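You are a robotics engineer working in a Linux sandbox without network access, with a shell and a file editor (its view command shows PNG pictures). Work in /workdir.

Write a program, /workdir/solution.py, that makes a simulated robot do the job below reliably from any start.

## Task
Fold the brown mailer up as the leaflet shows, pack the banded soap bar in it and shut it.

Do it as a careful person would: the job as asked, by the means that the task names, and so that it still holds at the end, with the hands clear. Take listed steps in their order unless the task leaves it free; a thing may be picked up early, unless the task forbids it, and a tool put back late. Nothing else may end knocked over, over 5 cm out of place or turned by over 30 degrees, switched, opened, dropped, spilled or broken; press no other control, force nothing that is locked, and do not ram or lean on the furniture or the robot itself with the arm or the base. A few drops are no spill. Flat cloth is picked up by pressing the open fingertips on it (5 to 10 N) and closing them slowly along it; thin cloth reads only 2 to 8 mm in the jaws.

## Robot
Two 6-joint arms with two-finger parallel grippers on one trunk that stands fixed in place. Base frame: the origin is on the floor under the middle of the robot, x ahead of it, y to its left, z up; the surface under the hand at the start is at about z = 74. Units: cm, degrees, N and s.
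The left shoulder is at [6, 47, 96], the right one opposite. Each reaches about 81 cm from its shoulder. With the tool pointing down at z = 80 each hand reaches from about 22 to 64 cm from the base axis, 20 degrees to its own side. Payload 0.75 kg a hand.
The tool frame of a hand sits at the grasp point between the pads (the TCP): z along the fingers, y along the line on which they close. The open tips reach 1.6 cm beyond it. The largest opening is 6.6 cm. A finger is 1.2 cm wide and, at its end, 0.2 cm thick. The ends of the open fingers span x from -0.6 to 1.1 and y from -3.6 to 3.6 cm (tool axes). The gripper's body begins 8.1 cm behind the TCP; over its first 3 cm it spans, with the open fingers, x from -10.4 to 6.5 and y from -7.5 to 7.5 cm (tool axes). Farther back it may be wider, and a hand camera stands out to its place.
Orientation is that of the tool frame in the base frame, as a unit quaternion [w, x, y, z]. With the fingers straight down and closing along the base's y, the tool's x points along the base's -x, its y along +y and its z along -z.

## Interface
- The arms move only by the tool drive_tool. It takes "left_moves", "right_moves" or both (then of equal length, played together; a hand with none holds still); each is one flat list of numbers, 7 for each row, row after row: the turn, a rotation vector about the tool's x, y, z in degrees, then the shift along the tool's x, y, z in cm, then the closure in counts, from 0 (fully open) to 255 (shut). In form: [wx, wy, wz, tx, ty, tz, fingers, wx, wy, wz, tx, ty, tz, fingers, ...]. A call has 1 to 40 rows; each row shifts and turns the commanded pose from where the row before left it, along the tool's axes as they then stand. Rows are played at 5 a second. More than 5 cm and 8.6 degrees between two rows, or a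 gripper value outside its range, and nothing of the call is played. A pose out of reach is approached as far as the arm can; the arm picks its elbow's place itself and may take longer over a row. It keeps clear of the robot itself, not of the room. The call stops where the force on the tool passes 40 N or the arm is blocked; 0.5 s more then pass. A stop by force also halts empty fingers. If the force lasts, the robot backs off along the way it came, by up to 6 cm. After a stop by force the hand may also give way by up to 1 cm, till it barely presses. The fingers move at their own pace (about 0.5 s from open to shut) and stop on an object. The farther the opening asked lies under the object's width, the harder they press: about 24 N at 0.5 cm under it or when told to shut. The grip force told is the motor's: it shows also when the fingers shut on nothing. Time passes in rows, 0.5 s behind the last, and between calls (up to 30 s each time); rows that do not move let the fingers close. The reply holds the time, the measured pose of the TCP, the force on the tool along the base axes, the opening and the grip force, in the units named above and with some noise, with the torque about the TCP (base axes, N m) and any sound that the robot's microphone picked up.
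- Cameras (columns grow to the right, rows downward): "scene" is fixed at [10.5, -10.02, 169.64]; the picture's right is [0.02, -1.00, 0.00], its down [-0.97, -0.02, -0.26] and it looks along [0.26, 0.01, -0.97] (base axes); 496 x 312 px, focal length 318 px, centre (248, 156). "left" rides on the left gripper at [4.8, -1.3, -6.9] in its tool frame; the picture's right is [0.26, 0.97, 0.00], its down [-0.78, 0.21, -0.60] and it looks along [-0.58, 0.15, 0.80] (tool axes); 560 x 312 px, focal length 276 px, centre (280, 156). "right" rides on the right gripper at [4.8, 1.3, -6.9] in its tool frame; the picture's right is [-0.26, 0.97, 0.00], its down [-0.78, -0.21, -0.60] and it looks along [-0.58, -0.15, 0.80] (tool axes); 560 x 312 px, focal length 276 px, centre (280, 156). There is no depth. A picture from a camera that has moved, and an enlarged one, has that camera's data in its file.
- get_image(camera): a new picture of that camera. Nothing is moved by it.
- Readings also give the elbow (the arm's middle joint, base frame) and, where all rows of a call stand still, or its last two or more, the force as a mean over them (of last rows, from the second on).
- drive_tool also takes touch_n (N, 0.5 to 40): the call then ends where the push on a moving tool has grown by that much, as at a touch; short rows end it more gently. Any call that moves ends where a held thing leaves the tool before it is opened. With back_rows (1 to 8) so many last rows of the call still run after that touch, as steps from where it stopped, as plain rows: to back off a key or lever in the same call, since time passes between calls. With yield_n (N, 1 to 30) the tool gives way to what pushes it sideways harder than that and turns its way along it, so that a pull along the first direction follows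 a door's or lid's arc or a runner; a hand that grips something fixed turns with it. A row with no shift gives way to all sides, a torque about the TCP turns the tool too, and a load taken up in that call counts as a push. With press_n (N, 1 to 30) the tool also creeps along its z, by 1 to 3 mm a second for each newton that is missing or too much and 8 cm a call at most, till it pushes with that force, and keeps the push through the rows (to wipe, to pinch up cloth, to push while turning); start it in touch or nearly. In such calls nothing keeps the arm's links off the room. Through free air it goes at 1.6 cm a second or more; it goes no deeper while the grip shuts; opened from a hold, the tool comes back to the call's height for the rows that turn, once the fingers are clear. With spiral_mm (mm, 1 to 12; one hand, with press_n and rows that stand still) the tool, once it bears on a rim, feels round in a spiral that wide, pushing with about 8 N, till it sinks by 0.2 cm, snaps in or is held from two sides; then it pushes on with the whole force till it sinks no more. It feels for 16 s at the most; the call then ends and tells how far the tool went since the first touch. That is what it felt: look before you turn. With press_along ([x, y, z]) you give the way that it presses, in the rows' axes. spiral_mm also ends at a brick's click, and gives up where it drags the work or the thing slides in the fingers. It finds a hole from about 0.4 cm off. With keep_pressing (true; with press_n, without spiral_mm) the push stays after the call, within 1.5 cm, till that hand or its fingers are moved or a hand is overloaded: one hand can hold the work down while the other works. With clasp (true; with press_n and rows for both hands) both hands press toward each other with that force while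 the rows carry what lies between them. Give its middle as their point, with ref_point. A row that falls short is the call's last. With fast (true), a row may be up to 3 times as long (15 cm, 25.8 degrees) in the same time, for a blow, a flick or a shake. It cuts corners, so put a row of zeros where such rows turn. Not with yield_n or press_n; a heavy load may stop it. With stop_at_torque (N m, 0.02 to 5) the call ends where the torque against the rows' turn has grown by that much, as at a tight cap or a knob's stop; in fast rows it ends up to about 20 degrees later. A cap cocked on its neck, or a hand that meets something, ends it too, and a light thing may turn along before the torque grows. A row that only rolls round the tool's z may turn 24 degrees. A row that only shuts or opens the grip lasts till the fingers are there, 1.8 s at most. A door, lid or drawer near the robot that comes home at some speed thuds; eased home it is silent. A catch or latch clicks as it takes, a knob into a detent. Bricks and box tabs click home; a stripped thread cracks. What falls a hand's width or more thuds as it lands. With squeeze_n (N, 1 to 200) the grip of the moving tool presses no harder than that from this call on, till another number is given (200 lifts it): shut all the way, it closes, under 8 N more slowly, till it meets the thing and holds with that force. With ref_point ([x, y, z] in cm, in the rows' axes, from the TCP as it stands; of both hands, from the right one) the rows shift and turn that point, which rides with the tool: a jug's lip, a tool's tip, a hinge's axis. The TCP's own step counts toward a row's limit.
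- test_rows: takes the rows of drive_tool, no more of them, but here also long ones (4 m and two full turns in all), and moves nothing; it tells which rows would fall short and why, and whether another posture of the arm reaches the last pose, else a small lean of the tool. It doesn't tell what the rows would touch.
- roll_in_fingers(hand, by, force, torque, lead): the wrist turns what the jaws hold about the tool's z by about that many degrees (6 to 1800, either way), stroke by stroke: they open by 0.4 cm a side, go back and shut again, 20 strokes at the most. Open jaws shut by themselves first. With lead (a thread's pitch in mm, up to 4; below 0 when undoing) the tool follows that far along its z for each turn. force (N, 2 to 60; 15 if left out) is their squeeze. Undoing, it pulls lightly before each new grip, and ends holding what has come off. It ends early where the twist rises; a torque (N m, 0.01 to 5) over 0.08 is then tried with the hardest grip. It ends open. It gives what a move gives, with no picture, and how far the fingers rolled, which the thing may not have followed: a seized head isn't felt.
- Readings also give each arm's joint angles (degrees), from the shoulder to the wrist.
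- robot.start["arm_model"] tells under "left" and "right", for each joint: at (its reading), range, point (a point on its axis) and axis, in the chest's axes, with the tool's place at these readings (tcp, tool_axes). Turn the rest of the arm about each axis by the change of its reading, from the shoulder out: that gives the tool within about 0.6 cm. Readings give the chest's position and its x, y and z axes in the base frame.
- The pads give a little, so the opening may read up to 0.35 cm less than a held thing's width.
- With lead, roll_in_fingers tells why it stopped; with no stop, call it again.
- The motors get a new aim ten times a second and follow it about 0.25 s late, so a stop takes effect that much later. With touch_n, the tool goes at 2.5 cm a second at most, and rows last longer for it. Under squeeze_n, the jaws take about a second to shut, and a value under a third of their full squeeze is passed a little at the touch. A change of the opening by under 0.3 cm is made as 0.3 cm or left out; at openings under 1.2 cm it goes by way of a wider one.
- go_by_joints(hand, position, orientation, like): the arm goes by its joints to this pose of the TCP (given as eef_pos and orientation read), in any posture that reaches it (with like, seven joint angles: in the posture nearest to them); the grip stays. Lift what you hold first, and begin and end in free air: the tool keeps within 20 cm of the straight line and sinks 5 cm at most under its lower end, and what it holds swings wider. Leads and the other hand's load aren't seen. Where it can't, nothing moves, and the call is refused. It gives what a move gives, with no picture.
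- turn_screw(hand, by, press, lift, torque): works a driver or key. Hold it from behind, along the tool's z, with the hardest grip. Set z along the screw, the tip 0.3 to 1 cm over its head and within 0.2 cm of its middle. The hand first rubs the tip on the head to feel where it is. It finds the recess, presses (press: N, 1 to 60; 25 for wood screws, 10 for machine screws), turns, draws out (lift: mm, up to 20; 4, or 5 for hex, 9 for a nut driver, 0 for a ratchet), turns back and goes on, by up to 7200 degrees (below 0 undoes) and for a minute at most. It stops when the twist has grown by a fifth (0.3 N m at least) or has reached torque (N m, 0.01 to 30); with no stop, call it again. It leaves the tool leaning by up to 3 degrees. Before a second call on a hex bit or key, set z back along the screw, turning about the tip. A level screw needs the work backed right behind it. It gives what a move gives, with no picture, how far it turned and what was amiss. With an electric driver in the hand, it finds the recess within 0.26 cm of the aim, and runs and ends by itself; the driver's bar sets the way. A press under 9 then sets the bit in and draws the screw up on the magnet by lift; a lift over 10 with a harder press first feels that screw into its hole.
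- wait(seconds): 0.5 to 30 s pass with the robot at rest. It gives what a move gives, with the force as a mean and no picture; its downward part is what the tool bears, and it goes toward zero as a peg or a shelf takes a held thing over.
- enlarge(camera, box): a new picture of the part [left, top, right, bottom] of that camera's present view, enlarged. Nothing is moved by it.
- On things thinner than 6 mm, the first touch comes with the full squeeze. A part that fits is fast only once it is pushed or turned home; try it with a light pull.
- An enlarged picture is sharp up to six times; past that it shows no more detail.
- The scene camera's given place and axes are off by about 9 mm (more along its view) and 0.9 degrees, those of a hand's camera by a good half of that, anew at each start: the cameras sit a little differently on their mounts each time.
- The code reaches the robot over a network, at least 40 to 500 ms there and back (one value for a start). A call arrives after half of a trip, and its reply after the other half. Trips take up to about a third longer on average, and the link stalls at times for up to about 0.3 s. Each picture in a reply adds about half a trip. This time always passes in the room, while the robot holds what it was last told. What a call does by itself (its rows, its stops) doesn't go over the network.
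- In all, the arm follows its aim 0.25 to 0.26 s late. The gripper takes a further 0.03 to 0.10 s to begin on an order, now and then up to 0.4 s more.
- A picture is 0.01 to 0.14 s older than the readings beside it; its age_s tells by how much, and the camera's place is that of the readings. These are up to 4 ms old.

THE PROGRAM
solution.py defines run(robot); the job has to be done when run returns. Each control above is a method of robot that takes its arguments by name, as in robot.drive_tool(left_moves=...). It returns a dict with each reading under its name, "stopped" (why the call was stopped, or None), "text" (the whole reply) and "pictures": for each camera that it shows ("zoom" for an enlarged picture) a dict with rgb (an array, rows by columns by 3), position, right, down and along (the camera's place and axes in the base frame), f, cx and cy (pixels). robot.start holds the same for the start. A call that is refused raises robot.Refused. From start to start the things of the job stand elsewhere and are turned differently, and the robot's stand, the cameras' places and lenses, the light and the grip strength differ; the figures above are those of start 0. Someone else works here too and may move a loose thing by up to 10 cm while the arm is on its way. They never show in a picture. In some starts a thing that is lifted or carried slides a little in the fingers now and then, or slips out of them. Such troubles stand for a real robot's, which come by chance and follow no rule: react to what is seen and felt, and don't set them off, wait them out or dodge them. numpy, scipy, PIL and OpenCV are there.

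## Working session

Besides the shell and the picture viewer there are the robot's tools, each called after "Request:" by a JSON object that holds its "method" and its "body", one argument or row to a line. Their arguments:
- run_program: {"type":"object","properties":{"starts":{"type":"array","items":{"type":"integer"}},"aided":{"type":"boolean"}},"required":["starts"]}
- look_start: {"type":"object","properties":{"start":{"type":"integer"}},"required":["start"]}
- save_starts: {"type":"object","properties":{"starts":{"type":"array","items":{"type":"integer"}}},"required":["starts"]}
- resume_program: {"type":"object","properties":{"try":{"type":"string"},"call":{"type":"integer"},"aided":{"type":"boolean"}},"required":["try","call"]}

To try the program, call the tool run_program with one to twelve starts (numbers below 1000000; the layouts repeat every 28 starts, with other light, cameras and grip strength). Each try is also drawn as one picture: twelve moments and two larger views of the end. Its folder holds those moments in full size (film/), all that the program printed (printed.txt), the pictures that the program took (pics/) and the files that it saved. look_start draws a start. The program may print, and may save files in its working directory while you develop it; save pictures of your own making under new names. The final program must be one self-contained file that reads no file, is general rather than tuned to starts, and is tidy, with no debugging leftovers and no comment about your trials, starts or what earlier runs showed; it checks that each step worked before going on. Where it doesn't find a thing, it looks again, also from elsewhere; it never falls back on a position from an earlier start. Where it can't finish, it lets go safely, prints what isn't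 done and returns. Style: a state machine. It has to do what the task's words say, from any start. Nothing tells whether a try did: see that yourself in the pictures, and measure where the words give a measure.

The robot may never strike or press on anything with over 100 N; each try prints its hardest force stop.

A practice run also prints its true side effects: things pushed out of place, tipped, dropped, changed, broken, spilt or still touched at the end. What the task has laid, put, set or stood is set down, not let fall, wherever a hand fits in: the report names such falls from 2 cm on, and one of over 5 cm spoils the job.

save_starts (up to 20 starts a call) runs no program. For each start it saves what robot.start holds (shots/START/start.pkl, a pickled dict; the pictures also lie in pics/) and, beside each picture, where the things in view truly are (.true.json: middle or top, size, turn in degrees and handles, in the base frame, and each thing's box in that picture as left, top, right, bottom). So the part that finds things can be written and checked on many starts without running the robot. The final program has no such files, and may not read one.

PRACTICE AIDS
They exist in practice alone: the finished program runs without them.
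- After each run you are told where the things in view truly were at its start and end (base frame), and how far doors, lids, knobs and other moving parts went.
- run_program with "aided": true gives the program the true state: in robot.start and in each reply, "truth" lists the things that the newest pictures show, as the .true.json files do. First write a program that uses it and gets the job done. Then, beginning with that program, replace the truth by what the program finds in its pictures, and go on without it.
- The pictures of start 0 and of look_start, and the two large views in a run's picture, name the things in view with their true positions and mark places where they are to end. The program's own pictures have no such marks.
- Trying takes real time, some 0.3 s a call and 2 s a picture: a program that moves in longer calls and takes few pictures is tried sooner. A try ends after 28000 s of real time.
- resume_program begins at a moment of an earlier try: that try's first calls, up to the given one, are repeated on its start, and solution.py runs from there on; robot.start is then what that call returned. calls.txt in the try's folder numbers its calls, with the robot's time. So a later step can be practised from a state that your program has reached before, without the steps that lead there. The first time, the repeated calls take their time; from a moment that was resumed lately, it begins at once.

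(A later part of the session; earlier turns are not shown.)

```bash
cd /workdir; cat dev/see.py
```

```text
# ---------------------------------------------------------------- seeing

EDGE = 23.5     # about this far to the left the work top meets a wooden table


def camera_pose(picture):
    """Place and axes (right, down, along) of a camera as its picture gives them."""
    axes = np.column_stack([picture[key] for key in ("right", "down", "along")])
    return vec(*picture["position"]), Rotation.from_matrix(axes).as_matrix()


def nudged(pose, change):
    """A pose shifted along (cm) and turned about (degrees) its own axes."""
    p, R = pose
    return p + R @ change[:3], R @ turn(change[3:])


def chained(first, second):
    return first[0] + first[1] @ second[0], first[1] @ second[1]


def between(first, second):
    """The second pose in the frame of the first."""
    return first[1].T @ (second[0] - first[0]), first[1].T @ second[1]


class View:
    """A picture, the pose that it was taken from, and what its colours say. Brown left of `edge` is no card."""

    def __init__(self, picture, pose, edge=EDGE):
        self.pose, self.f, self.middle = pose, picture["f"], vec(picture["cx"], picture["cy"])
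        rgb = cv2.GaussianBlur(picture["rgb"].astype(np.float32), (0, 0), 0.8)
        unclipped = rgb[rgb.max(2) < 250]
        white = np.median(unclipped[unclipped[:, 2] >= np.percentile(unclipped[:, 2], 85)], axis=0)
        red, green, blue = np.moveaxis(rgb / white + 0.02, 2, 0)
        warmth, tint, light = np.log(red / blue), np.log(green / np.sqrt(red * blue)), (red + green + blue) / 3
        self.brown = red - blue
        self.card = ((warmth > 0.25) & (np.abs(tint) < 0.2)).astype(np.float32)
        self.bare = ((self.card == 0) & (light > 0.4)).astype(np.float32)
        self.green = (np.log(green / red) > 0.14) & (tint > 0.07) & (light > 0.2)
        rows, columns = np.indices(light.shape) + 0.5
        x, y, _ = np.moveaxis(self.ground(np.dstack([columns, rows])), 2, 0)
        self.evidence = (self.card * ((x > 12) & (x < 64) & (y > -36) & (y < edge)) - self.bare).astype(np.float32)

    def project(self, points, pose=None):
        p, R = pose or self.pose
        q = (points - p) @ R
        return self.middle + self.f * q[..., :2] / np.maximum(q[..., 2:], 1.0)

    def ground(self, pixels, height=TABLE):
        """Where the rays through these pixels meet a level plane."""
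        p, R = self.pose
        rays = (pixels - self.middle) / self.f @ R[:, :2].T + R[:, 2]
        return p + rays * (height - p[2]) / np.minimum(rays[..., 2:], -1e-3)

    @staticmethod
    def sample(image, pixels):
        return ndimage.map_coordinates(image, [pixels[..., 1] - 0.5, pixels[..., 0] - 0.5], order=1)

    def mask(self, box):
        """The pixels that the mailer covers."""
        mask = np.zeros(self.card.shape, np.uint8)
        for corners in box.faces():
            cv2.fillPoly(mask, [np.clip((self.project(corners) - 0.5) * 16, -1e5, 1e5).astype(np.int32)], 1, shift=4)
        return mask

    def contour(self, box):
        """Points on the mailer's outline in this view: their panels, spots, pixels and outward normals."""
        low, high, ahead, out = (self.project(box.points(RIM_PANEL, RIM_SPOT + step))
                                 for step in (0, CARD * UP, 0.1 * cross(UP, RIM_OUT), 0.1 * RIM_OUT))
        normals = (ahead - low)[:, ::-1] * (1, -1)
        normals *= (np.sign((normals * (out - low)).sum(1)) / (np.linalg.norm(normals, axis=1) + 1e-9))[:, None]
        upper = (((high - low) * normals).sum(1) > 0)[:, None]
        pixels, mask = np.where(upper, high, low), self.mask(box).astype(np.float32)
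        keep = ((pixels > 4) & (pixels < vec(*mask.shape[::-1]) - 4)).all(1) & (np.linalg.norm(ahead - low, axis=1) > 0.1)
        for step in (2.0, 4.0):
            keep &= self.sample(mask, pixels + step * normals) < 0.3
        return RIM_PANEL[keep], (RIM_SPOT + upper * CARD * UP)[keep], pixels[keep], normals[keep]

    def edges(self, pixels, normals, reach):
        """How far along each normal, within `reach` pixels, card gives way to bare ground (nan: nowhere)."""
        steps = np.arange(-2 * int(reach) - 6, 2 * int(reach) + 7) / 2
        line = pixels[:, None] + normals[:, None] * steps[:, None]
        brown, card, bare = (self.sample(image, line) for image in (self.brown, self.card, self.bare))
        fall = np.maximum(brown[:, 4:-8] - brown[:, 8:-4], 0)
        steps = steps[6:-6]
        merit = fall * card[:, :-12] * bare[:, 12:] * (1 - 0.4 * np.abs(steps) / reach)
        best = merit.argmax(1)
        weights = np.maximum(fall - 0.5 * fall[np.arange(len(best)), best, None], 0) * (np.abs(steps - steps[best, None]) < 1.2)
        return np.where(merit.max(1) > 0.03, weights @ steps / (weights.sum(1) + 1e-9), np.nan)

    def scale(self, box):
        """Pixels to the cm at the mailer."""
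        return self.f / np.linalg.norm(box.centre - self.pose[0])


def search(box, views, reach, swing, step=1.0):
    """The mailer moved, by up to `reach` cm and `swing` degrees, to where its outline suits the views best."""
    offsets = np.arange(-reach, reach + 1e-6, step)
    shifts = np.array([(x, y, 0) for x in offsets for y in offsets])
    yaws = np.arange(-swing, swing + 1e-6, 4 * step)
    scores = np.zeros((len(yaws), len(shifts)))
    for view in views:
        panels, spots, pixels, normals = (column[::3] for column in view.contour(box))
        points = box.points(panels, spots)
        depths = (points - view.pose[0]) @ view.pose[1][:, 2]
        outward = normals @ view.pose[1][:, :2].T * (depths / view.f * view.scale(box) * 0.7 * step)[:, None]
        for i, yaw in enumerate(yaws):
            for sign in (1, -1):
                moved = (points - sign * outward - box.centre) @ rz(yaw).T + box.centre
                scores[i] += sign * view.sample(view.evidence, view.project(moved + shifts[:, None])).sum(1)
    i, k = np.unravel_index(scores.argmax(), scores.shape)
    return Mailer(*(box.place + (*shifts[k, :2], yaws[i])), box.folds)


def align(views, build, leeway, reaches=(1.2, 0.9, 0.6, 0.4, 0.3, 0.3)):
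    """Fit the mailer's outline to the views.

    `build` makes a mailer and the views' poses from numbers that stray from zero by about `leeway`.
    Gives the best numbers, and how many points of the outline were met of how many that were in sight."""
    leeway, x = np.asarray(leeway, float), np.zeros(len(leeway))
    for reach in reaches:
        box, poses = build(x)
        matches, seen = [], 0
        for view, pose in zip(views, poses):
            view.pose = pose
            panels, spots, pixels, normals = view.contour(box)
            offsets = view.edges(pixels, normals, max(reach * view.scale(box), 2))
            found = np.isfinite(offsets)
            seen += (found | (view.sample(np.abs(view.evidence), pixels + 3 * normals) > 0.5)).sum()
            matches.append((panels[found], spots[found], (pixels + normals * offsets[:, None])[found], normals[found] / view.scale(box)))

        def misses(numbers):
            trial, trial_poses = build(numbers)
            return np.concatenate([((view.project(trial.points(panels, spots), pose) - pixels) * normals).sum(1)
                                   for view, pose, (panels, spots, pixels, normals) in zip(views, trial_poses, matches)])
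        miss = misses(x)
        slopes = np.column_stack([(misses(x + step) - miss) * 100 for step in np.diag(leeway / 100)])
        change = np.zeros(len(x))
        for _ in range(4):
            weights = 1 / ((0.25 * reach + 0.1) ** 2 * (1 + ((miss + slopes @ change) / (0.25 * reach)) ** 2))
            change = -np.linalg.solve(slopes.T * weights @ slopes + np.eye(len(x)), slopes.T * weights @ miss + x / leeway)
        x = x + change * leeway
    for view, pose in zip(views, build(x)[1]):
        view.pose = pose
    return x, int((np.abs(miss + slopes @ change) < 0.15).sum()), int(seen)


def locate_camera(view, box):
    """Correct a view's pose by the flat blank; tells whether the blank was seen well enough for that."""
    seeming = search(box, [view], 6, 12)
    back = rz(box.yaw - seeming.yaw)
    guess = box.centre + back @ (view.pose[0] - seeming.centre), back @ view.pose[1]
    _, met, seen = align([view], lambda x: (box, [nudged(guess, x)]), [1.5] * 3 + [3] * 3, (1.5, 1.2, 0.9, 0.6, 0.4, 0.3, 0.2, 0.2))
    return met > max(50, 0.7 * seen)


def follow(box, views, panels=()):
    """The mailer's place and the folds of these panels as the views have them, and the share of its outline that fits."""
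    poses, count = [view.pose for view in views], 3 + len(panels)

    def build(x):
        folds = {**box.folds, **{panel: box.folds[panel] + change for panel, change in zip(panels, x[3:])}}
        return Mailer(*(box.place + x[:3]), folds), [nudged(pose, vec(0, 0, 0, *x[count + 3 * i:][:3])) for i, pose in enumerate(poses)]
    x, met, seen = align(views, build, [2, 2, 5] + [8] * len(panels) + [0.15] * 3 * len(views))
    for view, pose in zip(views, poses):
        view.pose = pose
    return build(x)[0], met / max(seen, 60)


def likeliest(box, views, choices):
    """Of these sets of folds, the one with which the mailer covers the most card and the least bare ground."""
    def merit(folds):
        trial = Mailer(*box.place, {**box.folds, **folds})
        covered = sum(view.evidence[view.mask(trial) > 0].sum() / view.scale(box) ** 2 for view in views)
        return covered - 0.02 * sum(abs(angle - box.folds[panel]) for panel, angle in folds.items())
    return max(choices, key=merit)


def possible_folds(part):
    """The ways in which a panel, or a whole side wall, may stand."""
    if part in HANDS:
        loose = [(outer, curl / 2, curl / 2) for outer in range(0, 75, 10) for curl in range(0, 130, 30)]
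        return [*(side_folds(part, *angles) for angles in loose), locked_folds(part)]
    low, high = {"lid": (-65, 95), "tuck": (0, 130)}.get(part, (-25, 115) if " " in part else (0, 110))
    return [{part: float(angle)} for angle in range(low, high + 1, 5)]


def track(box, views, parts=(), reach=12, swing=24):
    """Find the mailer again, these parts newly folded; gives it and the share of its outline that fits."""
    for step in (1.0, 0.5):
        box = search(box, views, reach, swing, step)
        for part in parts:
            if not box.locked(part):
                box.folds.update(likeliest(box, views, possible_folds(part)))
        free = [panel for panel, angle in box.folds.items() if abs(angle) > 2 and not box.locked(panel)]
        box, fit = follow(box, views, free)
        reach, swing = 1.0, 2.0
    return box, fit


def table_edge(views):
    """How far to the left the work top reaches before the higher wooden table begins."""
    x, y = np.meshgrid(np.arange(24.0, 56.0), np.arange(12.0, 36.0, 0.25), indexing="ij")
    ends = []
    for view in views:
        pixels = view.project(np.dstack([x, y, np.full(x.shape, TABLE)]))
        bare, wood = (view.sample(image, pixels) > 0.5 for image in (view.bare, view.card))
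        last = bare[:, :-16] & bare[:, 2:-14] & wood[:, 12:-4] & wood[:, 16:]
        ends += [y[0, 2:-14][row].max() for row in last if row.any()]
    return np.median(ends) if len(ends) > 8 else EDGE


SOAP = vec(10.5, 5.1, 3.0)
CUBE = np.array([(x, y, z) for x in (-0.5, 0.5) for y in (-0.5, 0.5) for z in (0, 1)])
Soap = namedtuple("Soap", "centre yaw size miss")


def find_soap(views):
    """Fit the soap bar, lying on any of its faces, to the green in the views; None if there is none."""
    blobs = []
    for view in views:
        count, labels, stats, _ = cv2.connectedComponentsWithStats(cv2.morphologyEx(view.green.astype(np.uint8), cv2.MORPH_OPEN, np.ones((2, 2))))
        rows, columns = np.nonzero((labels > 0) & (stats[labels, cv2.CC_STAT_AREA] > 12))
        pixels = np.column_stack([columns, rows]) + 0.5
        spots = view.ground(pixels, TABLE + 2.5)
        near = (np.abs(spots[:, :2] - (38, -12)) < (26, 36)).all(1)
        if near.sum() > 40:
            near &= np.linalg.norm(spots - np.median(spots[near], axis=0), axis=1) < 11
            blobs.append((view, pixels[near], spots[near]))
    if not blobs:
        return None
    ways = np.array([(cos(a), sin(a)) for a in range(0, 360, 15)]).T
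    spots = max((spots for *_, spots in blobs), key=len)
    (x, y), (first, second), heading = cv2.minAreaRect(spots[:, :2].astype(np.float32))

    def misses(place, size):
        corners = CUBE * size @ rz(place[2]).T + (*place[:2], TABLE)
        beyond = [((view.project(corners) @ ways).max(0) - (pixels @ ways).max(0) - 1) * np.linalg.norm(corners[0] - view.pose[0]) / view.f
                  for view, pixels, _ in blobs]
        return np.concatenate(beyond) - 0.2
    fits = [(least_squares(misses, (x, y, heading + 90 * (second > first)), args=(size,), loss="soft_l1", f_scale=0.15), size)
            for size in (SOAP, SOAP[[0, 2, 1]], SOAP[[1, 2, 0]])]
    fit, size = min(fits, key=lambda pair: pair[0].cost * pair[1][2])
    return Soap(vec(*fit.x[:2], TABLE), (fit.x[2] + 90) % 180 - 90, size, np.median(np.abs(fit.fun)))


def soap_in_place(soap, view):
    """Whether the green that a close view shows lies where the soap bar was found."""
    corners = CUBE * (soap.size + (2.0, 1.0, 0.2)) @ rz(soap.yaw).T + soap.centre
    outline = cv2.fillConvexPoly(np.zeros(view.green.shape, np.uint8), cv2.convexHull(view.project(corners).astype(np.int32)), 1)
    pixels = np.argwhere(view.green)
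    near = pixels[np.linalg.norm(view.ground(pixels[:, ::-1] + 0.5) - soap.centre, axis=1) < 16]
    return outline[tuple(near.T)].sum() > max(1500, 0.97 * len(near))


def soap_inside(box, views):
    """Whether the soap bar is seen lying in the tray."""
    spots = np.concatenate([view.ground(np.argwhere(view.green)[:, ::-1] + 0.5, TABLE + CARD + SOAP[2]) for view in views])
    spots = np.abs((spots - box.centre) @ rz(box.yaw))
    near, within = (spots[:, :2] < (16, 20)).all(1).sum(), (spots[:, :2] < (5.0, 8.0)).all(1).sum()
    return within > max(80, 0.9 * near)


# How the hands are held to look at the mailer: (lean, bearing, roll)
WATCH, LOW = (10, 70, 70), (36, 88, 88)
STANCES = ((15, 55, 0), (25, 55, -60), (50, 90, -150), (50, 120, -30), (35, 90, 0), (50, 120, 0), (35, 90, 30),
           (25, 90, 150), (35, 20, -150), (35, 0, 150), (25, 0, 120))
# How far an arm may be off its readings: joints (degrees), base (cm), camera mount (cm, degrees)
ARM_LEEWAY = vec(0.7, 0.4, 0.6, 2.5, 2.5, 1.5, 0.8, 0.3, 0.15, 0.5, 0.5, 0.5, 0.6, 0.6, 0.6)


class Eyes:
    """The three cameras, and where they truly are."""

    def __init__(self, robot, hands):
        self.robot, self.hands = robot, hands
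        pictures = robot.start["pictures"]
        self.given = {name: between(hands[name].pose(), camera_pose(pictures[name])) for name in HANDS}
        self.mounts = dict(self.given)
        self.scene, self.edge = View(pictures["scene"], camera_pose(pictures["scene"])), EDGE

    def hand_view(self, name):
        arm, picture = self.hands[name], self.robot.get_image(camera=name)["pictures"][name]
        arm.q = arm.solve(*chained(camera_pose(picture), between(self.given[name], (np.zeros(3), np.eye(3)))), arm.q)
        return View(picture, chained(arm.pose(), self.mounts[name]), self.edge)

    def scene_view(self, middle, radius):
        """The scene camera's view, enlarged to what lies within `radius` of a point."""
        size = vec(*self.scene.card.shape[::-1])
        half = np.minimum(size / size[1] * radius * self.scene.f / np.linalg.norm(middle - self.scene.pose[0]), size / 2)
        centre = np.clip(self.scene.project(middle), half, size - half)
        reply = self.robot.enlarge(camera="scene", box=[int(round(v)) for v in (*(centre - half), *(centre + half))])
        return View(reply["pictures"]["zoom"], self.scene.pose, self.edge)

    def views(self, box):
        return [*map(self.hand_view, HANDS), self.scene_view(box.point(3, 0, 4), 24)]

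    def stance(self, name, stance, target, distance):
        """Aim of an open hand whose camera has the target a little above its fingertips."""
        R, (offset, axes) = slanted(name, *stance), self.given[name]
        return Aim(target - R @ (distance * axes @ unit((0, -0.2, 1)) + offset), R, OPEN, at=(0, 0, 0))

    def sightings(self, name, box):
        """Joint readings and true camera poses of a hand that looks at the flat blank from all round."""
        found = []
        for stance in STANCES:
            self.hands.travel({name: self.stance(name, stance, np.clip(box.point(3, 0, 0), (30, -9, 0), (42, 4, TABLE)), 24)})
            view = self.hand_view(name)
            if locate_camera(view, box):
                found.append((self.hands[name].q, view.pose))
        return found

    def calibrate(self, box, sightings):
        """Fit both arms and the blank's place to the sightings; gives the blank and the typical miss (cm)."""
        def unpack(x):
            return Mailer(*(box.place + 3 * x[:3])), dict(zip(HANDS, x[3:].reshape(2, -1) * ARM_LEEWAY))

        def misses(x):
            blank, arms = unpack(x)
            rows = []
            for name, errors in arms.items():
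                for q, pose in sightings[name]:
                    p, R = self.hands[name].chain(q + errors[:6])[:2]
                    p, R = chained((p + errors[6:9], R), nudged(self.given[name], errors[9:]))
                    true_p, true_R = chained((blank.centre, rz(blank.yaw)), between((box.centre, rz(box.yaw)), pose))
                    rows.append([*(p - true_p + 18 * (R - true_R)[:, 2]), *(0.3 * rotvec(R @ true_R.T))])
            return np.array(rows)
        x = least_squares(lambda x: np.append(misses(x) / 0.1, x), np.zeros(33), loss="soft_l1", f_scale=2.0).x
        blank, arms = unpack(x)
        for name, errors in arms.items():
            self.hands[name].correct(errors[:6], errors[6:9])
            self.mounts[name] = nudged(self.given[name], errors[9:])
        return blank, np.sqrt(np.mean(misses(x)[:, :3] ** 2))
```

```bash
cd /workdir; sed -n 1,420p dev/task.py
```

```text
# ---------------------------------------------------------------- handling the mailer

OTHER = {"left": "right", "right": "left"}


class Work:
    """Hands, eyes and mailer, and the moves that all steps share."""

    def __init__(self, robot):
        self.robot, self.hands = robot, Hands(robot)
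        self.eyes, self.box = Eyes(robot, self.hands), None
        self.views, self.loose, self.taken = [], False, None

    def on(self, panel, folds, spot, R, grip=None, **more):
        """Aim at a spot of the blank, with these creases folded so far."""
        return Aim(self.box.point(*spot, panel, folds), R, grip, **more)

    def held(self, name, tilt, bearing, roll):
        """Axes of a hand whose fingers lean by `tilt` toward the lid (bearing 0) or the mailer's far side (90)."""
        return rz(self.box.yaw) @ slanted(name, tilt, bearing, roll)

    def poke(self, panel, folds, spot, R, force=0.0, gap=0.0, finger=0, face=1):
        """Aim that puts a fingertip on the outside (face 1) or inside (-1) of a panel."""
        inward = face * self.box.frame(panel, folds)[0][:, 2]
        corner = np.clip(4 * R.T @ inward, -1, 1) * (0.6, 0.2, 0)
        return self.on(panel, folds, (*spot, CARD * (face < 0)), R, closure(gap), at=finger_tip(finger, gap) + corner, push=force * inward)

    def park(self, stance=WATCH):
        self.hands.travel({name: self.eyes.stance(name, stance, vec(35, 7 * s, TABLE), 35.5) for name, s in SIDE.items()})

    def look(self, *parts):
        """Take the hands away and find the mailer again, these parts newly folded."""
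        for stance, reach, swing in ((LOW if self.box.folds["lid"] > 80 else WATCH, 12, 24), ((15, 40, 40), 16, 60), ((5, 90, 90), 16, 180)):
            self.park(stance)
            self.views = self.eyes.views(self.box)
            box, fit = track(self.box, self.views, parts, reach, swing)
            self.seen(box, fit, parts)  #DEV
            if fit > 0.65:
                self.box, self.loose = box, True
                return
        raise Lost("the mailer is not seen standing on the table")

    def confirm(self):
        """Before the first touch after a look: is the mailer still where it was seen?"""
        if self.loose:
            box, fit = track(self.box, self.eyes.views(self.box), reach=11, swing=12)
            self.say("   confirm", box.place - self.box.place, round(fit, 2))  #DEV
            if fit > 0.5 and (np.abs(box.place - self.box.place) > (1.0, 1.0, 4.0)).any():
                raise Trouble("the mailer has been moved")
            self.loose = False

    def approach(self, aims, back=6.0, near=1.0, side=0.0):
        """Bring hands from afar to just short of their aims, along the fingers."""
        self.hands.travel({name: aim.but(side - back * aim.R[:, 2] + 2 * UP) for name, aim in aims.items()})
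        self.hands.move({name: aim.but(-near * aim.R[:, 2]) for name, aim in aims.items()}, step=1.5)
        self.hands.settle(*aims)
        self.confirm()

    def withdraw(self, *names, back=6.0, up=2.0):
        ways = {}
        for name in names:
            aim = self.hands[name].aim.but(push=(0, 0, 0))
            ways[name] = [aim.but(-0.6 * aim.R[:, 2]), aim.but(-back * aim.R[:, 2] + up * UP)]
        self.hands.move(ways, step=1.5)

    def let_go(self, name, gap=3.0, back=5.0):
        aim = self.hands[name].aim.but(push=(0, 0, 0))
        self.hands.move({name: [aim, aim.but(grip=closure(gap))]}, free=False, dwell=2)
        self.withdraw(name, back=back)

    def hold(self, name, aim, force=20.0, side=0.0):
        """Hold the mailer down with shut fingertips."""
        self.approach({name: aim}, side=side)
        self.hands.move({name: [aim, aim.but(push=(0, 0, -force))]}, step=0.5, free=False)

    def hold_floor(self, name, x, y, R):
        """With the lid up, the hand comes from the front, so that it nudges the lid back and does not land on its edge."""
        self.hold(name, Aim(self.box.point(x, y, CARD), R, SHUT), side=self.box.way(-3.2 * (self.box.folds["back"] > 80), 0, 0))

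    def together(self, name, way, step=1.0):
        """Move a hand that works on the mailer, while the hand that holds it down pushes back."""
        holder = self.hands[OTHER[name]].aim
        braced = [holder.but(push=holder.push * UP - 0.85 * aim.push * (1, 1, 0)) for aim in way]
        self.hands.move({name: way, OTHER[name]: braced}, step=step, free=False)

    def shut_on_card(self, name, aim):
        self.hands.move({name: aim}, step=0.8, free=False, dwell=3)
        if not 0.05 < self.hands[name].gap < 0.6:
            raise Trouble(f"the {name} hand did not get hold of the card")

    def pinch_front(self, name, y, slant=0.0, camera=1):
        """Take the standing front wall by its faces at `y`, the hand slanting out to its own side."""
        box, upright = self.box, {"front": 89}
        axes = box.frame("front", upright)[0]
        R = tool_axes(axes @ vec(cos(slant), -SIDE[name] * sin(slant), 0), axes @ vec(0, camera * SIDE[name], 0))
        pinch = self.on("front", upright, (-7.6, y, CARD / 2), R, SHUT)
        self.approach({name: pinch.but(box.way(-3.5 * cos(box.folds["front"]), 0, 0), grip=closure(4.5))}, near=0.0)
        self.shut_on_card(name, pinch)
        return pinch

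    def tip_up(self, name, pinch, pivots, angle):
        """Tip the mailer about two of its corners; gives the way back."""
        first, second = (self.box.point(*corner, 0) for corner in pivots)
        way = []
        for share in np.linspace(0, 1, 4):
            swing = turn(unit(second - first) * angle * share)
            way.append(pinch.but(point=first + swing @ (pinch.point - first) + 0.4 * share * UP, R=swing @ pinch.R))
        self.hands.move({name: way}, step=0.6, free=False, dwell=2)
        return way[::-1]

    def drag(self, place):
        """Press a fingertip of each hand on the flat blank and draw it to a place."""
        box, hands = self.box, self.hands
        halfway = vec(*place[:2], box.yaw + 0.3 * (place[2] - box.yaw))
        spots, axes = {}, {}
        for name, s in SIDE.items():
            spots[name] = min(((x, 10.5 * s, CARD) for x in (-3.5, 0, 3.5, 7.5)), key=lambda spot: abs(box.point(*spot)[0] - 35))
            leans = [slanted(name, tilt, 80, 0) for tilt in (12, 22, 32, 42)]
            beyond = box.point(*spots[name]) + (1.5, -1.5 * s, 2)
            axes[name] = next((R for R in leans if hands[name].reaches(Aim(beyond, R))), leans[-1])

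        def aims(where, force=0.0):
            return {name: Aim(Mailer(*where).point(*spots[name]), axes[name], SHUT, push=-force * UP) for name in HANDS}
        self.approach(aims(box.place))
        hands.move(aims(box.place), step=0.5, free=False)
        way = [aims(where, 9) for where in [*np.linspace(box.place, halfway, 4), *np.linspace(halfway, place, 4)[1:]]]
        hands.move({name: [both[name] for both in way] for name in HANDS}, step=0.6, free=False, dwell=2)
        lead = dict.fromkeys(HANDS, np.zeros(3))
        for _ in range(4):
            short = {name: (aim.point - hands[name].where()) * (1, 1, 0) for name, aim in way[-1].items()}
            if max(map(np.linalg.norm, short.values())) < 0.3:
                break
            lead = {name: lead[name] + short[name] for name in HANDS}
            hands.move({name: aim.but(lead[name]) for name, aim in way[-1].items()}, step=0.6, free=False, dwell=2)
        hands.move(way[-1], free=False)
        self.box = Mailer(*place, box.folds)
        self.withdraw(*HANDS)

    def slide(self, name, place):
        """Slide the mailer over the table with the hand that holds it."""
        aim, box = self.hands[name].aim, self.box
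        way = []
        for x, y, yaw in np.linspace(box.place, place, 5):
            R = rz(yaw - box.yaw)
            way.append(aim.but(point=vec(x, y, TABLE) + R @ (aim.point - box.centre), R=R @ aim.R, push=(0, 0, 0)))
        self.hands.move({name: way}, step=0.8, free=False)
        self.box = Mailer(*place, box.folds)

    def site(self, place):
        """A working place, shifted sideways with the free part of the work top."""
        return place + vec(0, np.interp(self.eyes.edge - EDGE, (-7, 0, 5), (-5.6, 0, 2)), 0)

    def bring_to(self, place):
        """Move the mailer to where both hands can work on it, unless it is there."""
        for slack in (1.0, 1.0, 1.5, 2.0):
            if (np.abs(self.box.place - place) < slack * vec(1.0, 1.6, 4.0)).all():
                return
            if self.box.folds["front"] < 45:
                self.drag(place)
            else:
                name = "left" if self.box.centre[1] > -5 else "right"
                self.pinch_front(name, 3.0 * SIDE[name], 26, -1)
                self.slide(name, place)
                self.let_go(name, back=8)
            self.look("front", "back")
        raise Trouble("the mailer does not stay where it is put")

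    def set_back(self):
        """Put the soap bar down where it was taken, if it is still in the hand."""
        taken, self.taken = self.taken, None
        if taken and self.hands["right"].gap > 2:
            height = max(self.hands["right"].where(TIP)[2] - taken.point[2], 0)
            self.hands.travel({"right": taken.but(height * UP)})
            self.hands.move({"right": taken}, step=1.0, free=False)

    def back_off(self):
        """After a step that went wrong: open both hands and draw them out along their fingers."""
        self.set_back()
        for name in HANDS:
            try:
                self.hands[name].rest()
                self.hands.move({name: self.hands[name].aim.but(grip=OPEN)}, free=False, dwell=3, squeeze_n=200)
                if self.hands[name].where(TIP)[2] < TABLE + 21:
                    self.withdraw(name, back=7, up=3)
            except Trouble as trouble:
                print(f"while backing off: {trouble}")
        self.park()
        self.hands.agree(*HANDS)


# ---------------------------------------------------------------- the steps

# Where the mailer lies (x, y, heading) while the walls go up, for the right side wall, and for packing
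FOLDING, TURNED, PACKING = vec(35.4, 1.0, 10.0), vec(35.5, 2.5, -12.0), vec(32.3, -2.0, 0.0)
# How the hand is held while it turns an ear: (ear's angle, lean, bearing, roll)
EAR_HANDS = {
    "left back ear": ((-20, 42, 105, -120), (20, 42, 92, -135), (90, 46, 90, -180), (138, 50, 88, -192)),
    "right back ear": ((-20, 46, 80, 60), (90, 46, 75, 60), (140, 48, 70, 62)),
    "left front ear": ((-20, 14, 100, -180), (138, 18, 100, -180)),
    "right front ear": ((-20, 14, 50, -80), (90, 15, 75, -90), (140, 20, 95, -90)),
}
# Where and how the other hand holds the floor down meanwhile: (x, y, lean, bearing, roll)
EAR_HOLDS = {"left": (-0.8, 3.6, 15, 75, -180), "right": (-1.0, -2.5, 20, 52, -90)}
# Folds from which on an ear counts as folded in, and a wing as turned far enough to be crimped
EAR_IN, WING_TURNED = 45, 38


def spring_back(peak):
    """The angle that a crease keeps after it was folded so far."""
    return 0.62 * peak - 5.5 * np.sign(peak)


class Job(Work):
    """The leaflet's steps. Card springs back, so each crease is folded well past where it is to stay."""

    def survey(self):
        """Find the flat blank, and learn from it where the hands and cameras truly are."""
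        eyes, hands = self.eyes, self.hands
        aside = {name: Aim((32, 2 + 30 * s, 94), DOWN, OPEN) for name, s in SIDE.items()}

        def blank(view, guess=Mailer(35, -4, 0), swing=180):
            return follow(search(guess, [view], 21, swing, 1.5), [view])[0]
        hands.travel(aside)
        view = eyes.scene_view(vec(38, -5, TABLE), 32)
        box = before = blank(view)
        if not locate_camera(view, box):
            self.park()
            box = blank(eyes.hand_view("left"))
            hands.travel(aside)
            before = blank(eyes.scene_view(box.point(5, 0, 0), 23), box, 12)
        sightings = {}
        for name in HANDS:
            sightings[name] = eyes.sightings(name, box)
            hands.travel({name: aside[name]})
            view = eyes.scene_view(box.point(5, 0, 0), 23)
            again = blank(view, before, 36)
            self.say("   survey", box.place, before.place, again.place, len(sightings[name]))  #DEV
            if len(sightings[name]) < 7:
                raise Trouble("the flat blank was not seen well enough")
            if np.linalg.norm(again.centre - before.centre) > 1.0:
                raise Trouble("the blank has been moved")
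        box, miss = eyes.calibrate(box, sightings)
        self.say("   calibrated", box.place, round(miss, 2), *(hands[name].offsets for name in HANDS))  #DEV
        if miss > 0.3:
            raise Trouble("the views of the blank do not agree")
        if locate_camera(view, box):
            eyes.scene.pose = view.pose
        self.box = box
        self.anchor()  #DEV
        self.park()
        eyes.edge = table_edge(eyes.views(box))
        self.say("   edge", eyes.edge)  #DEV

    # -- front and back walls

    def pad(self, along, camera):
        """Axes of an open hand whose outer pad faces the front wall's edge, and which finger that is."""
        out = self.box.way(-1, 0, 0)
        edge = cross(out, UP) * camera
        R = turn(4 * cross(UP, out)) @ tool_axes(-UP * cos(along) - edge * sin(along), edge)
        return R, int(np.sign(R[:, 1] @ out))

    def pry_front(self, top):
        """Seat a pad on the table against the front wall's edge, and lift the edge by friction."""
        box, hands = self.box, self.hands
        R, finger = self.pad(0, -1)

        def aim(angle, off=0.0, force=0.0, up=0.0):
            axes = box.frame("front", {"front": angle})[0]
            return self.on("front", {"front": angle}, (-10.6 - off, -2.3, 0), R, closure(5.0), at=finger_tip(finger, 5.0),
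                           push=force * axes[:, 0] + up * axes[:, 2])
        if np.linalg.norm(hands["right"].where() - aim(0).point) > 6:
            self.approach({"right": aim(0, 0.5)})
        else:
            hands.move({"right": aim(0, 0.5).but(0.8 * UP)}, step=1.0)
            hands.settle("right")
        seat = [aim(0, 0.5), aim(0, 0.5, 0, -7), aim(0, 0, 0, -7), aim(0, 0, 4, -7), aim(0, 0, 8, -7), aim(0, 0, 8, -16)]
        self.together("right", seat, step=0.4)
        self.together("right", [aim(0, 0, 8)] + [aim(a, 0, 8, 3) for a in np.linspace(2, top, 6)], step=0.6)
        self.note("pried", "right")  #DEV
        self.together("right", [aim(top, 0, 4), aim(top), aim(top, 1.5)])

    def sweep_front(self, begin):
        """Push the lifted front wall over, with a pad behind its edge, and let it spring back."""
        box, hands = self.box, self.hands
        (R, finger), overlap = self.pad(15, -1), 1.1

        def aim(angle, off=0.0, load=0.0):
            gap, axes = np.interp(angle, (30, 100), (5.0, 2.5)), box.frame("front", {"front": angle})[0]
            result = self.on("front", {"front": angle}, (-10.6 + (angle > 90) * overlap, -4.5, 0), R, closure(gap), at=finger_tip(finger, gap))
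            result.point += box.way(-off, 0, 0) - (angle <= 90) * overlap * UP
            result.point[2] = max(result.point[2], TABLE + 0.35)
            result.push = load * (5 * axes[:, 2] + np.interp(angle, (20, 50), (6.0, 1.5)) * axes[:, 0])
            return result
        clear = aim(begin, 1.5)
        if np.linalg.norm(hands["right"].where() - clear.point) > 8:
            hands.travel({"right": clear.but((overlap + 3) * UP)})
        hands.move({"right": [clear.but((overlap + 1) * UP), clear]}, step=1.5)
        self.together("right", [aim(begin), aim(begin + 1, 0, 1)] + [aim(a, 0, 1) for a in np.linspace(begin + 8, 143, 9)], step=1.5)
        self.robot.wait(seconds=3)
        self.note("swept", "right")  #DEV
        self.together("right", [aim(a) for a in np.linspace(138, 76, 5)] + [aim(76, 1.5), aim(76, 1.5).but((overlap + 2) * UP)], step=2.5)
        box.folds["front"] = 76

    def hold_behind_front(self, x, y):
        self.hold_floor("left", x, y, self.box.axes(lean(-20, -28), (-0.5, -0.87, 0)))

    def lift_front(self):
        self.hold_behind_front(0.7, -1.5)
        for top in (20, 40, 46) if self.box.folds["front"] < 6 else (46,):
            self.pry_front(top)
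        self.box.folds["front"] = 35
        self.withdraw(*HANDS)

    def fold_front(self):
        self.hold_behind_front(3.4, -1.0)
        self.sweep_front(min(self.box.folds["front"] - 2, 60))
        self.withdraw(*HANDS)

    def hold_right_flap(self):
        self.hold_floor("right", -2, -13.9, self.held("right", 35, 90, 0))

    def raise_back(self):
        """Tip the blank by its front wall, slip a finger under the lid and lift the back wall with it."""
        box, hands = self.box, self.hands

        def fork(angle, load=0.0):
            folds = {"back": min(angle, 140), "lid": min(angle / 3, 10) * load + max(angle - 140, 0)}
            R = rz(np.interp(angle, (12, 27, 100), (19, 10, -20))) @ self.held("left", 54, 90, np.interp(angle, (12, 27), (28, 18)))
            edge = np.interp(angle, (50, 90), (1, 0))
            return self.on("tuck", folds, (22.8, 5 + 2.3 * edge, 0), R, OPEN, at=finger_tip(1) + vec(0.7 * (1 - edge), 0, -2.5 * edge),
                           push=load * 1.6 * box.frame("lid", folds)[0][:, 2])
        flat, begin = box.folds["back"] < 10, max(box.folds["back"] - 4, 8.2)
        under = fork(begin)
        hands.travel({"left": under.but(box.way(0, 4.5, 5))})
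        hands.move({"left": under.but(box.way(0, 4.5, 0))})
        hands.settle("left")
        if flat:
            lower = self.tip_up("right", self.pinch_front("right", 5.5, 16), ((4.6, -20.4), (24.5, -7.0)), 10)
            hands.move({"left": under}, step=1.5)
            hands.move({"right": lower}, step=0.8, free=False)
            self.let_go("right")
            self.hold_floor("right", -1.0, 1.0, box.axes(lean(5, 12), (0, -1, 0)))
            self.together("left", [fork(a, 1) for a in np.linspace(10, 62, 6)], step=1.5)
            self.together("left", [fork(a) for a in np.linspace(55, 26, 4)], step=2.5)
            self.withdraw("right", back=7)
            self.note("half", "left")  #DEV
        self.hold_right_flap()
        if not flat:
            hands.move({"left": under}, step=1.5)
        self.together("left", [fork(a, 1) for a in np.linspace(32 if flat else begin + 6, 80, 5)], step=1.5)
        self.together("left", [fork(a, 1) for a in np.linspace(90, 143, 6)], step=1.5)
        self.robot.wait(seconds=3)
        self.note("143", "left")  #DEV
        self.together("left", [fork(a) for a in np.linspace(135, 70, 6)], step=2.5)
        box.folds.update(back=77, lid=4)
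        self.withdraw(*HANDS)

    def crease_back(self):
        """Lay the back wall over and press it down, so that it stays upright."""
        box, hands = self.box, self.hands
        self.hold_right_flap()

        def aim(angle, x, force=0.0, bend=2.0):
            R = self.held("left", np.interp(angle, (95, 136), (42, 16)), np.interp(angle, (95, 136), (99, 110)), 0)
            return self.poke("back" if x < 10.65 else "lid", {"back": angle, "lid": bend}, (x, 1.5), R, force)
        behind = aim(min(box.folds["back"] - 14, 62), 21.5)
        hands.travel({"left": [behind.but(box.way(0, 14, 5)), behind.but(4 * UP)]})
        hands.move({"left": behind})
        over = [aim(a, 21.5, 1.5, 6) for a in np.linspace(80, 136, 6)]
        self.together("left", over + [aim(138, 17, 2, 6), aim(139, 13, 3, 4), aim(140, 9.5, 5)], step=1.5)
        press = aim(151, 9.5, 12)
        self.together("left", [press.but(push=press.push * (0.6, 0.6, 1.1))], step=0.5)
        self.robot.wait(seconds=10)
        self.note("pressed", "left")  #DEV
        way = [aim(140, 9.5), aim(136, 13), aim(132, 17), aim(128, 21.5)] + [aim(a, 21.5) for a in np.linspace(115, 75, 4)]
        self.together("left", way, step=2.5)
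        hands.move({"left": way[-1].but(box.way(1, 0, 6))})
        box.folds.update({"back": 88, "left back ear": -20, "right back ear": -20})
        self.withdraw("right")

    # -- ears and side walls

    def fold_ear(self, name, panel):
        table = np.array(EAR_HANDS[panel], float)
        spot = (7.4 if "back" in panel else -7.4, 12.1 * SIDE[name])

        def aim(angle, force=0.0):
            R = self.held(name, *(np.interp(angle, table[:, 0], table[:, i]) for i in (1, 2, 3)))
            return self.poke(panel, {panel: angle}, spot, R, force)
        begin = min(self.box.folds[panel], 0)
        self.approach({name: aim(begin - 19)}, near=0.0)
        self.together(name, [aim(a, 1.8) for a in np.linspace(begin, 142, 12)], step=0.8)
        self.robot.wait(seconds=3)
        self.note(panel, name)  #DEV
        self.together(name, [aim(a) for a in np.linspace(128, 60, 5)], step=1.5)
        self.box.folds[panel] = 82
        self.withdraw(name)

    def fold_ears(self, name):
        box, other = self.box, OTHER[name]
        x, y, *stance = EAR_HOLDS[other]
        self.hold_floor(other, x, y, self.held(other, *stance))
        back, front = f"{name} back ear", f"{name} front ear"
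        if box.folds[back] < EAR_IN:
            self.fold_ear(name, back)
        if box.folds[front] < EAR_IN:
            self.hands.travel({name: Aim(box.point(-3, 20 * SIDE[name], 14), self.held(name, *EAR_HANDS[front][0][1:]))})
            self.fold_ear(name, front)
        self.withdraw(other)

    def right_back_wall(self, name):
        """Push the lid from behind till the back wall is upright."""
        box, hands, s = self.box, self.hands, SIDE[name]
        R = self.held(name, 45, 100, 0)

        def aim(angle, force=0.0):
            return self.poke("lid", {"back": angle, "lid": 2}, (19.5, 5 * s), R, force)
```

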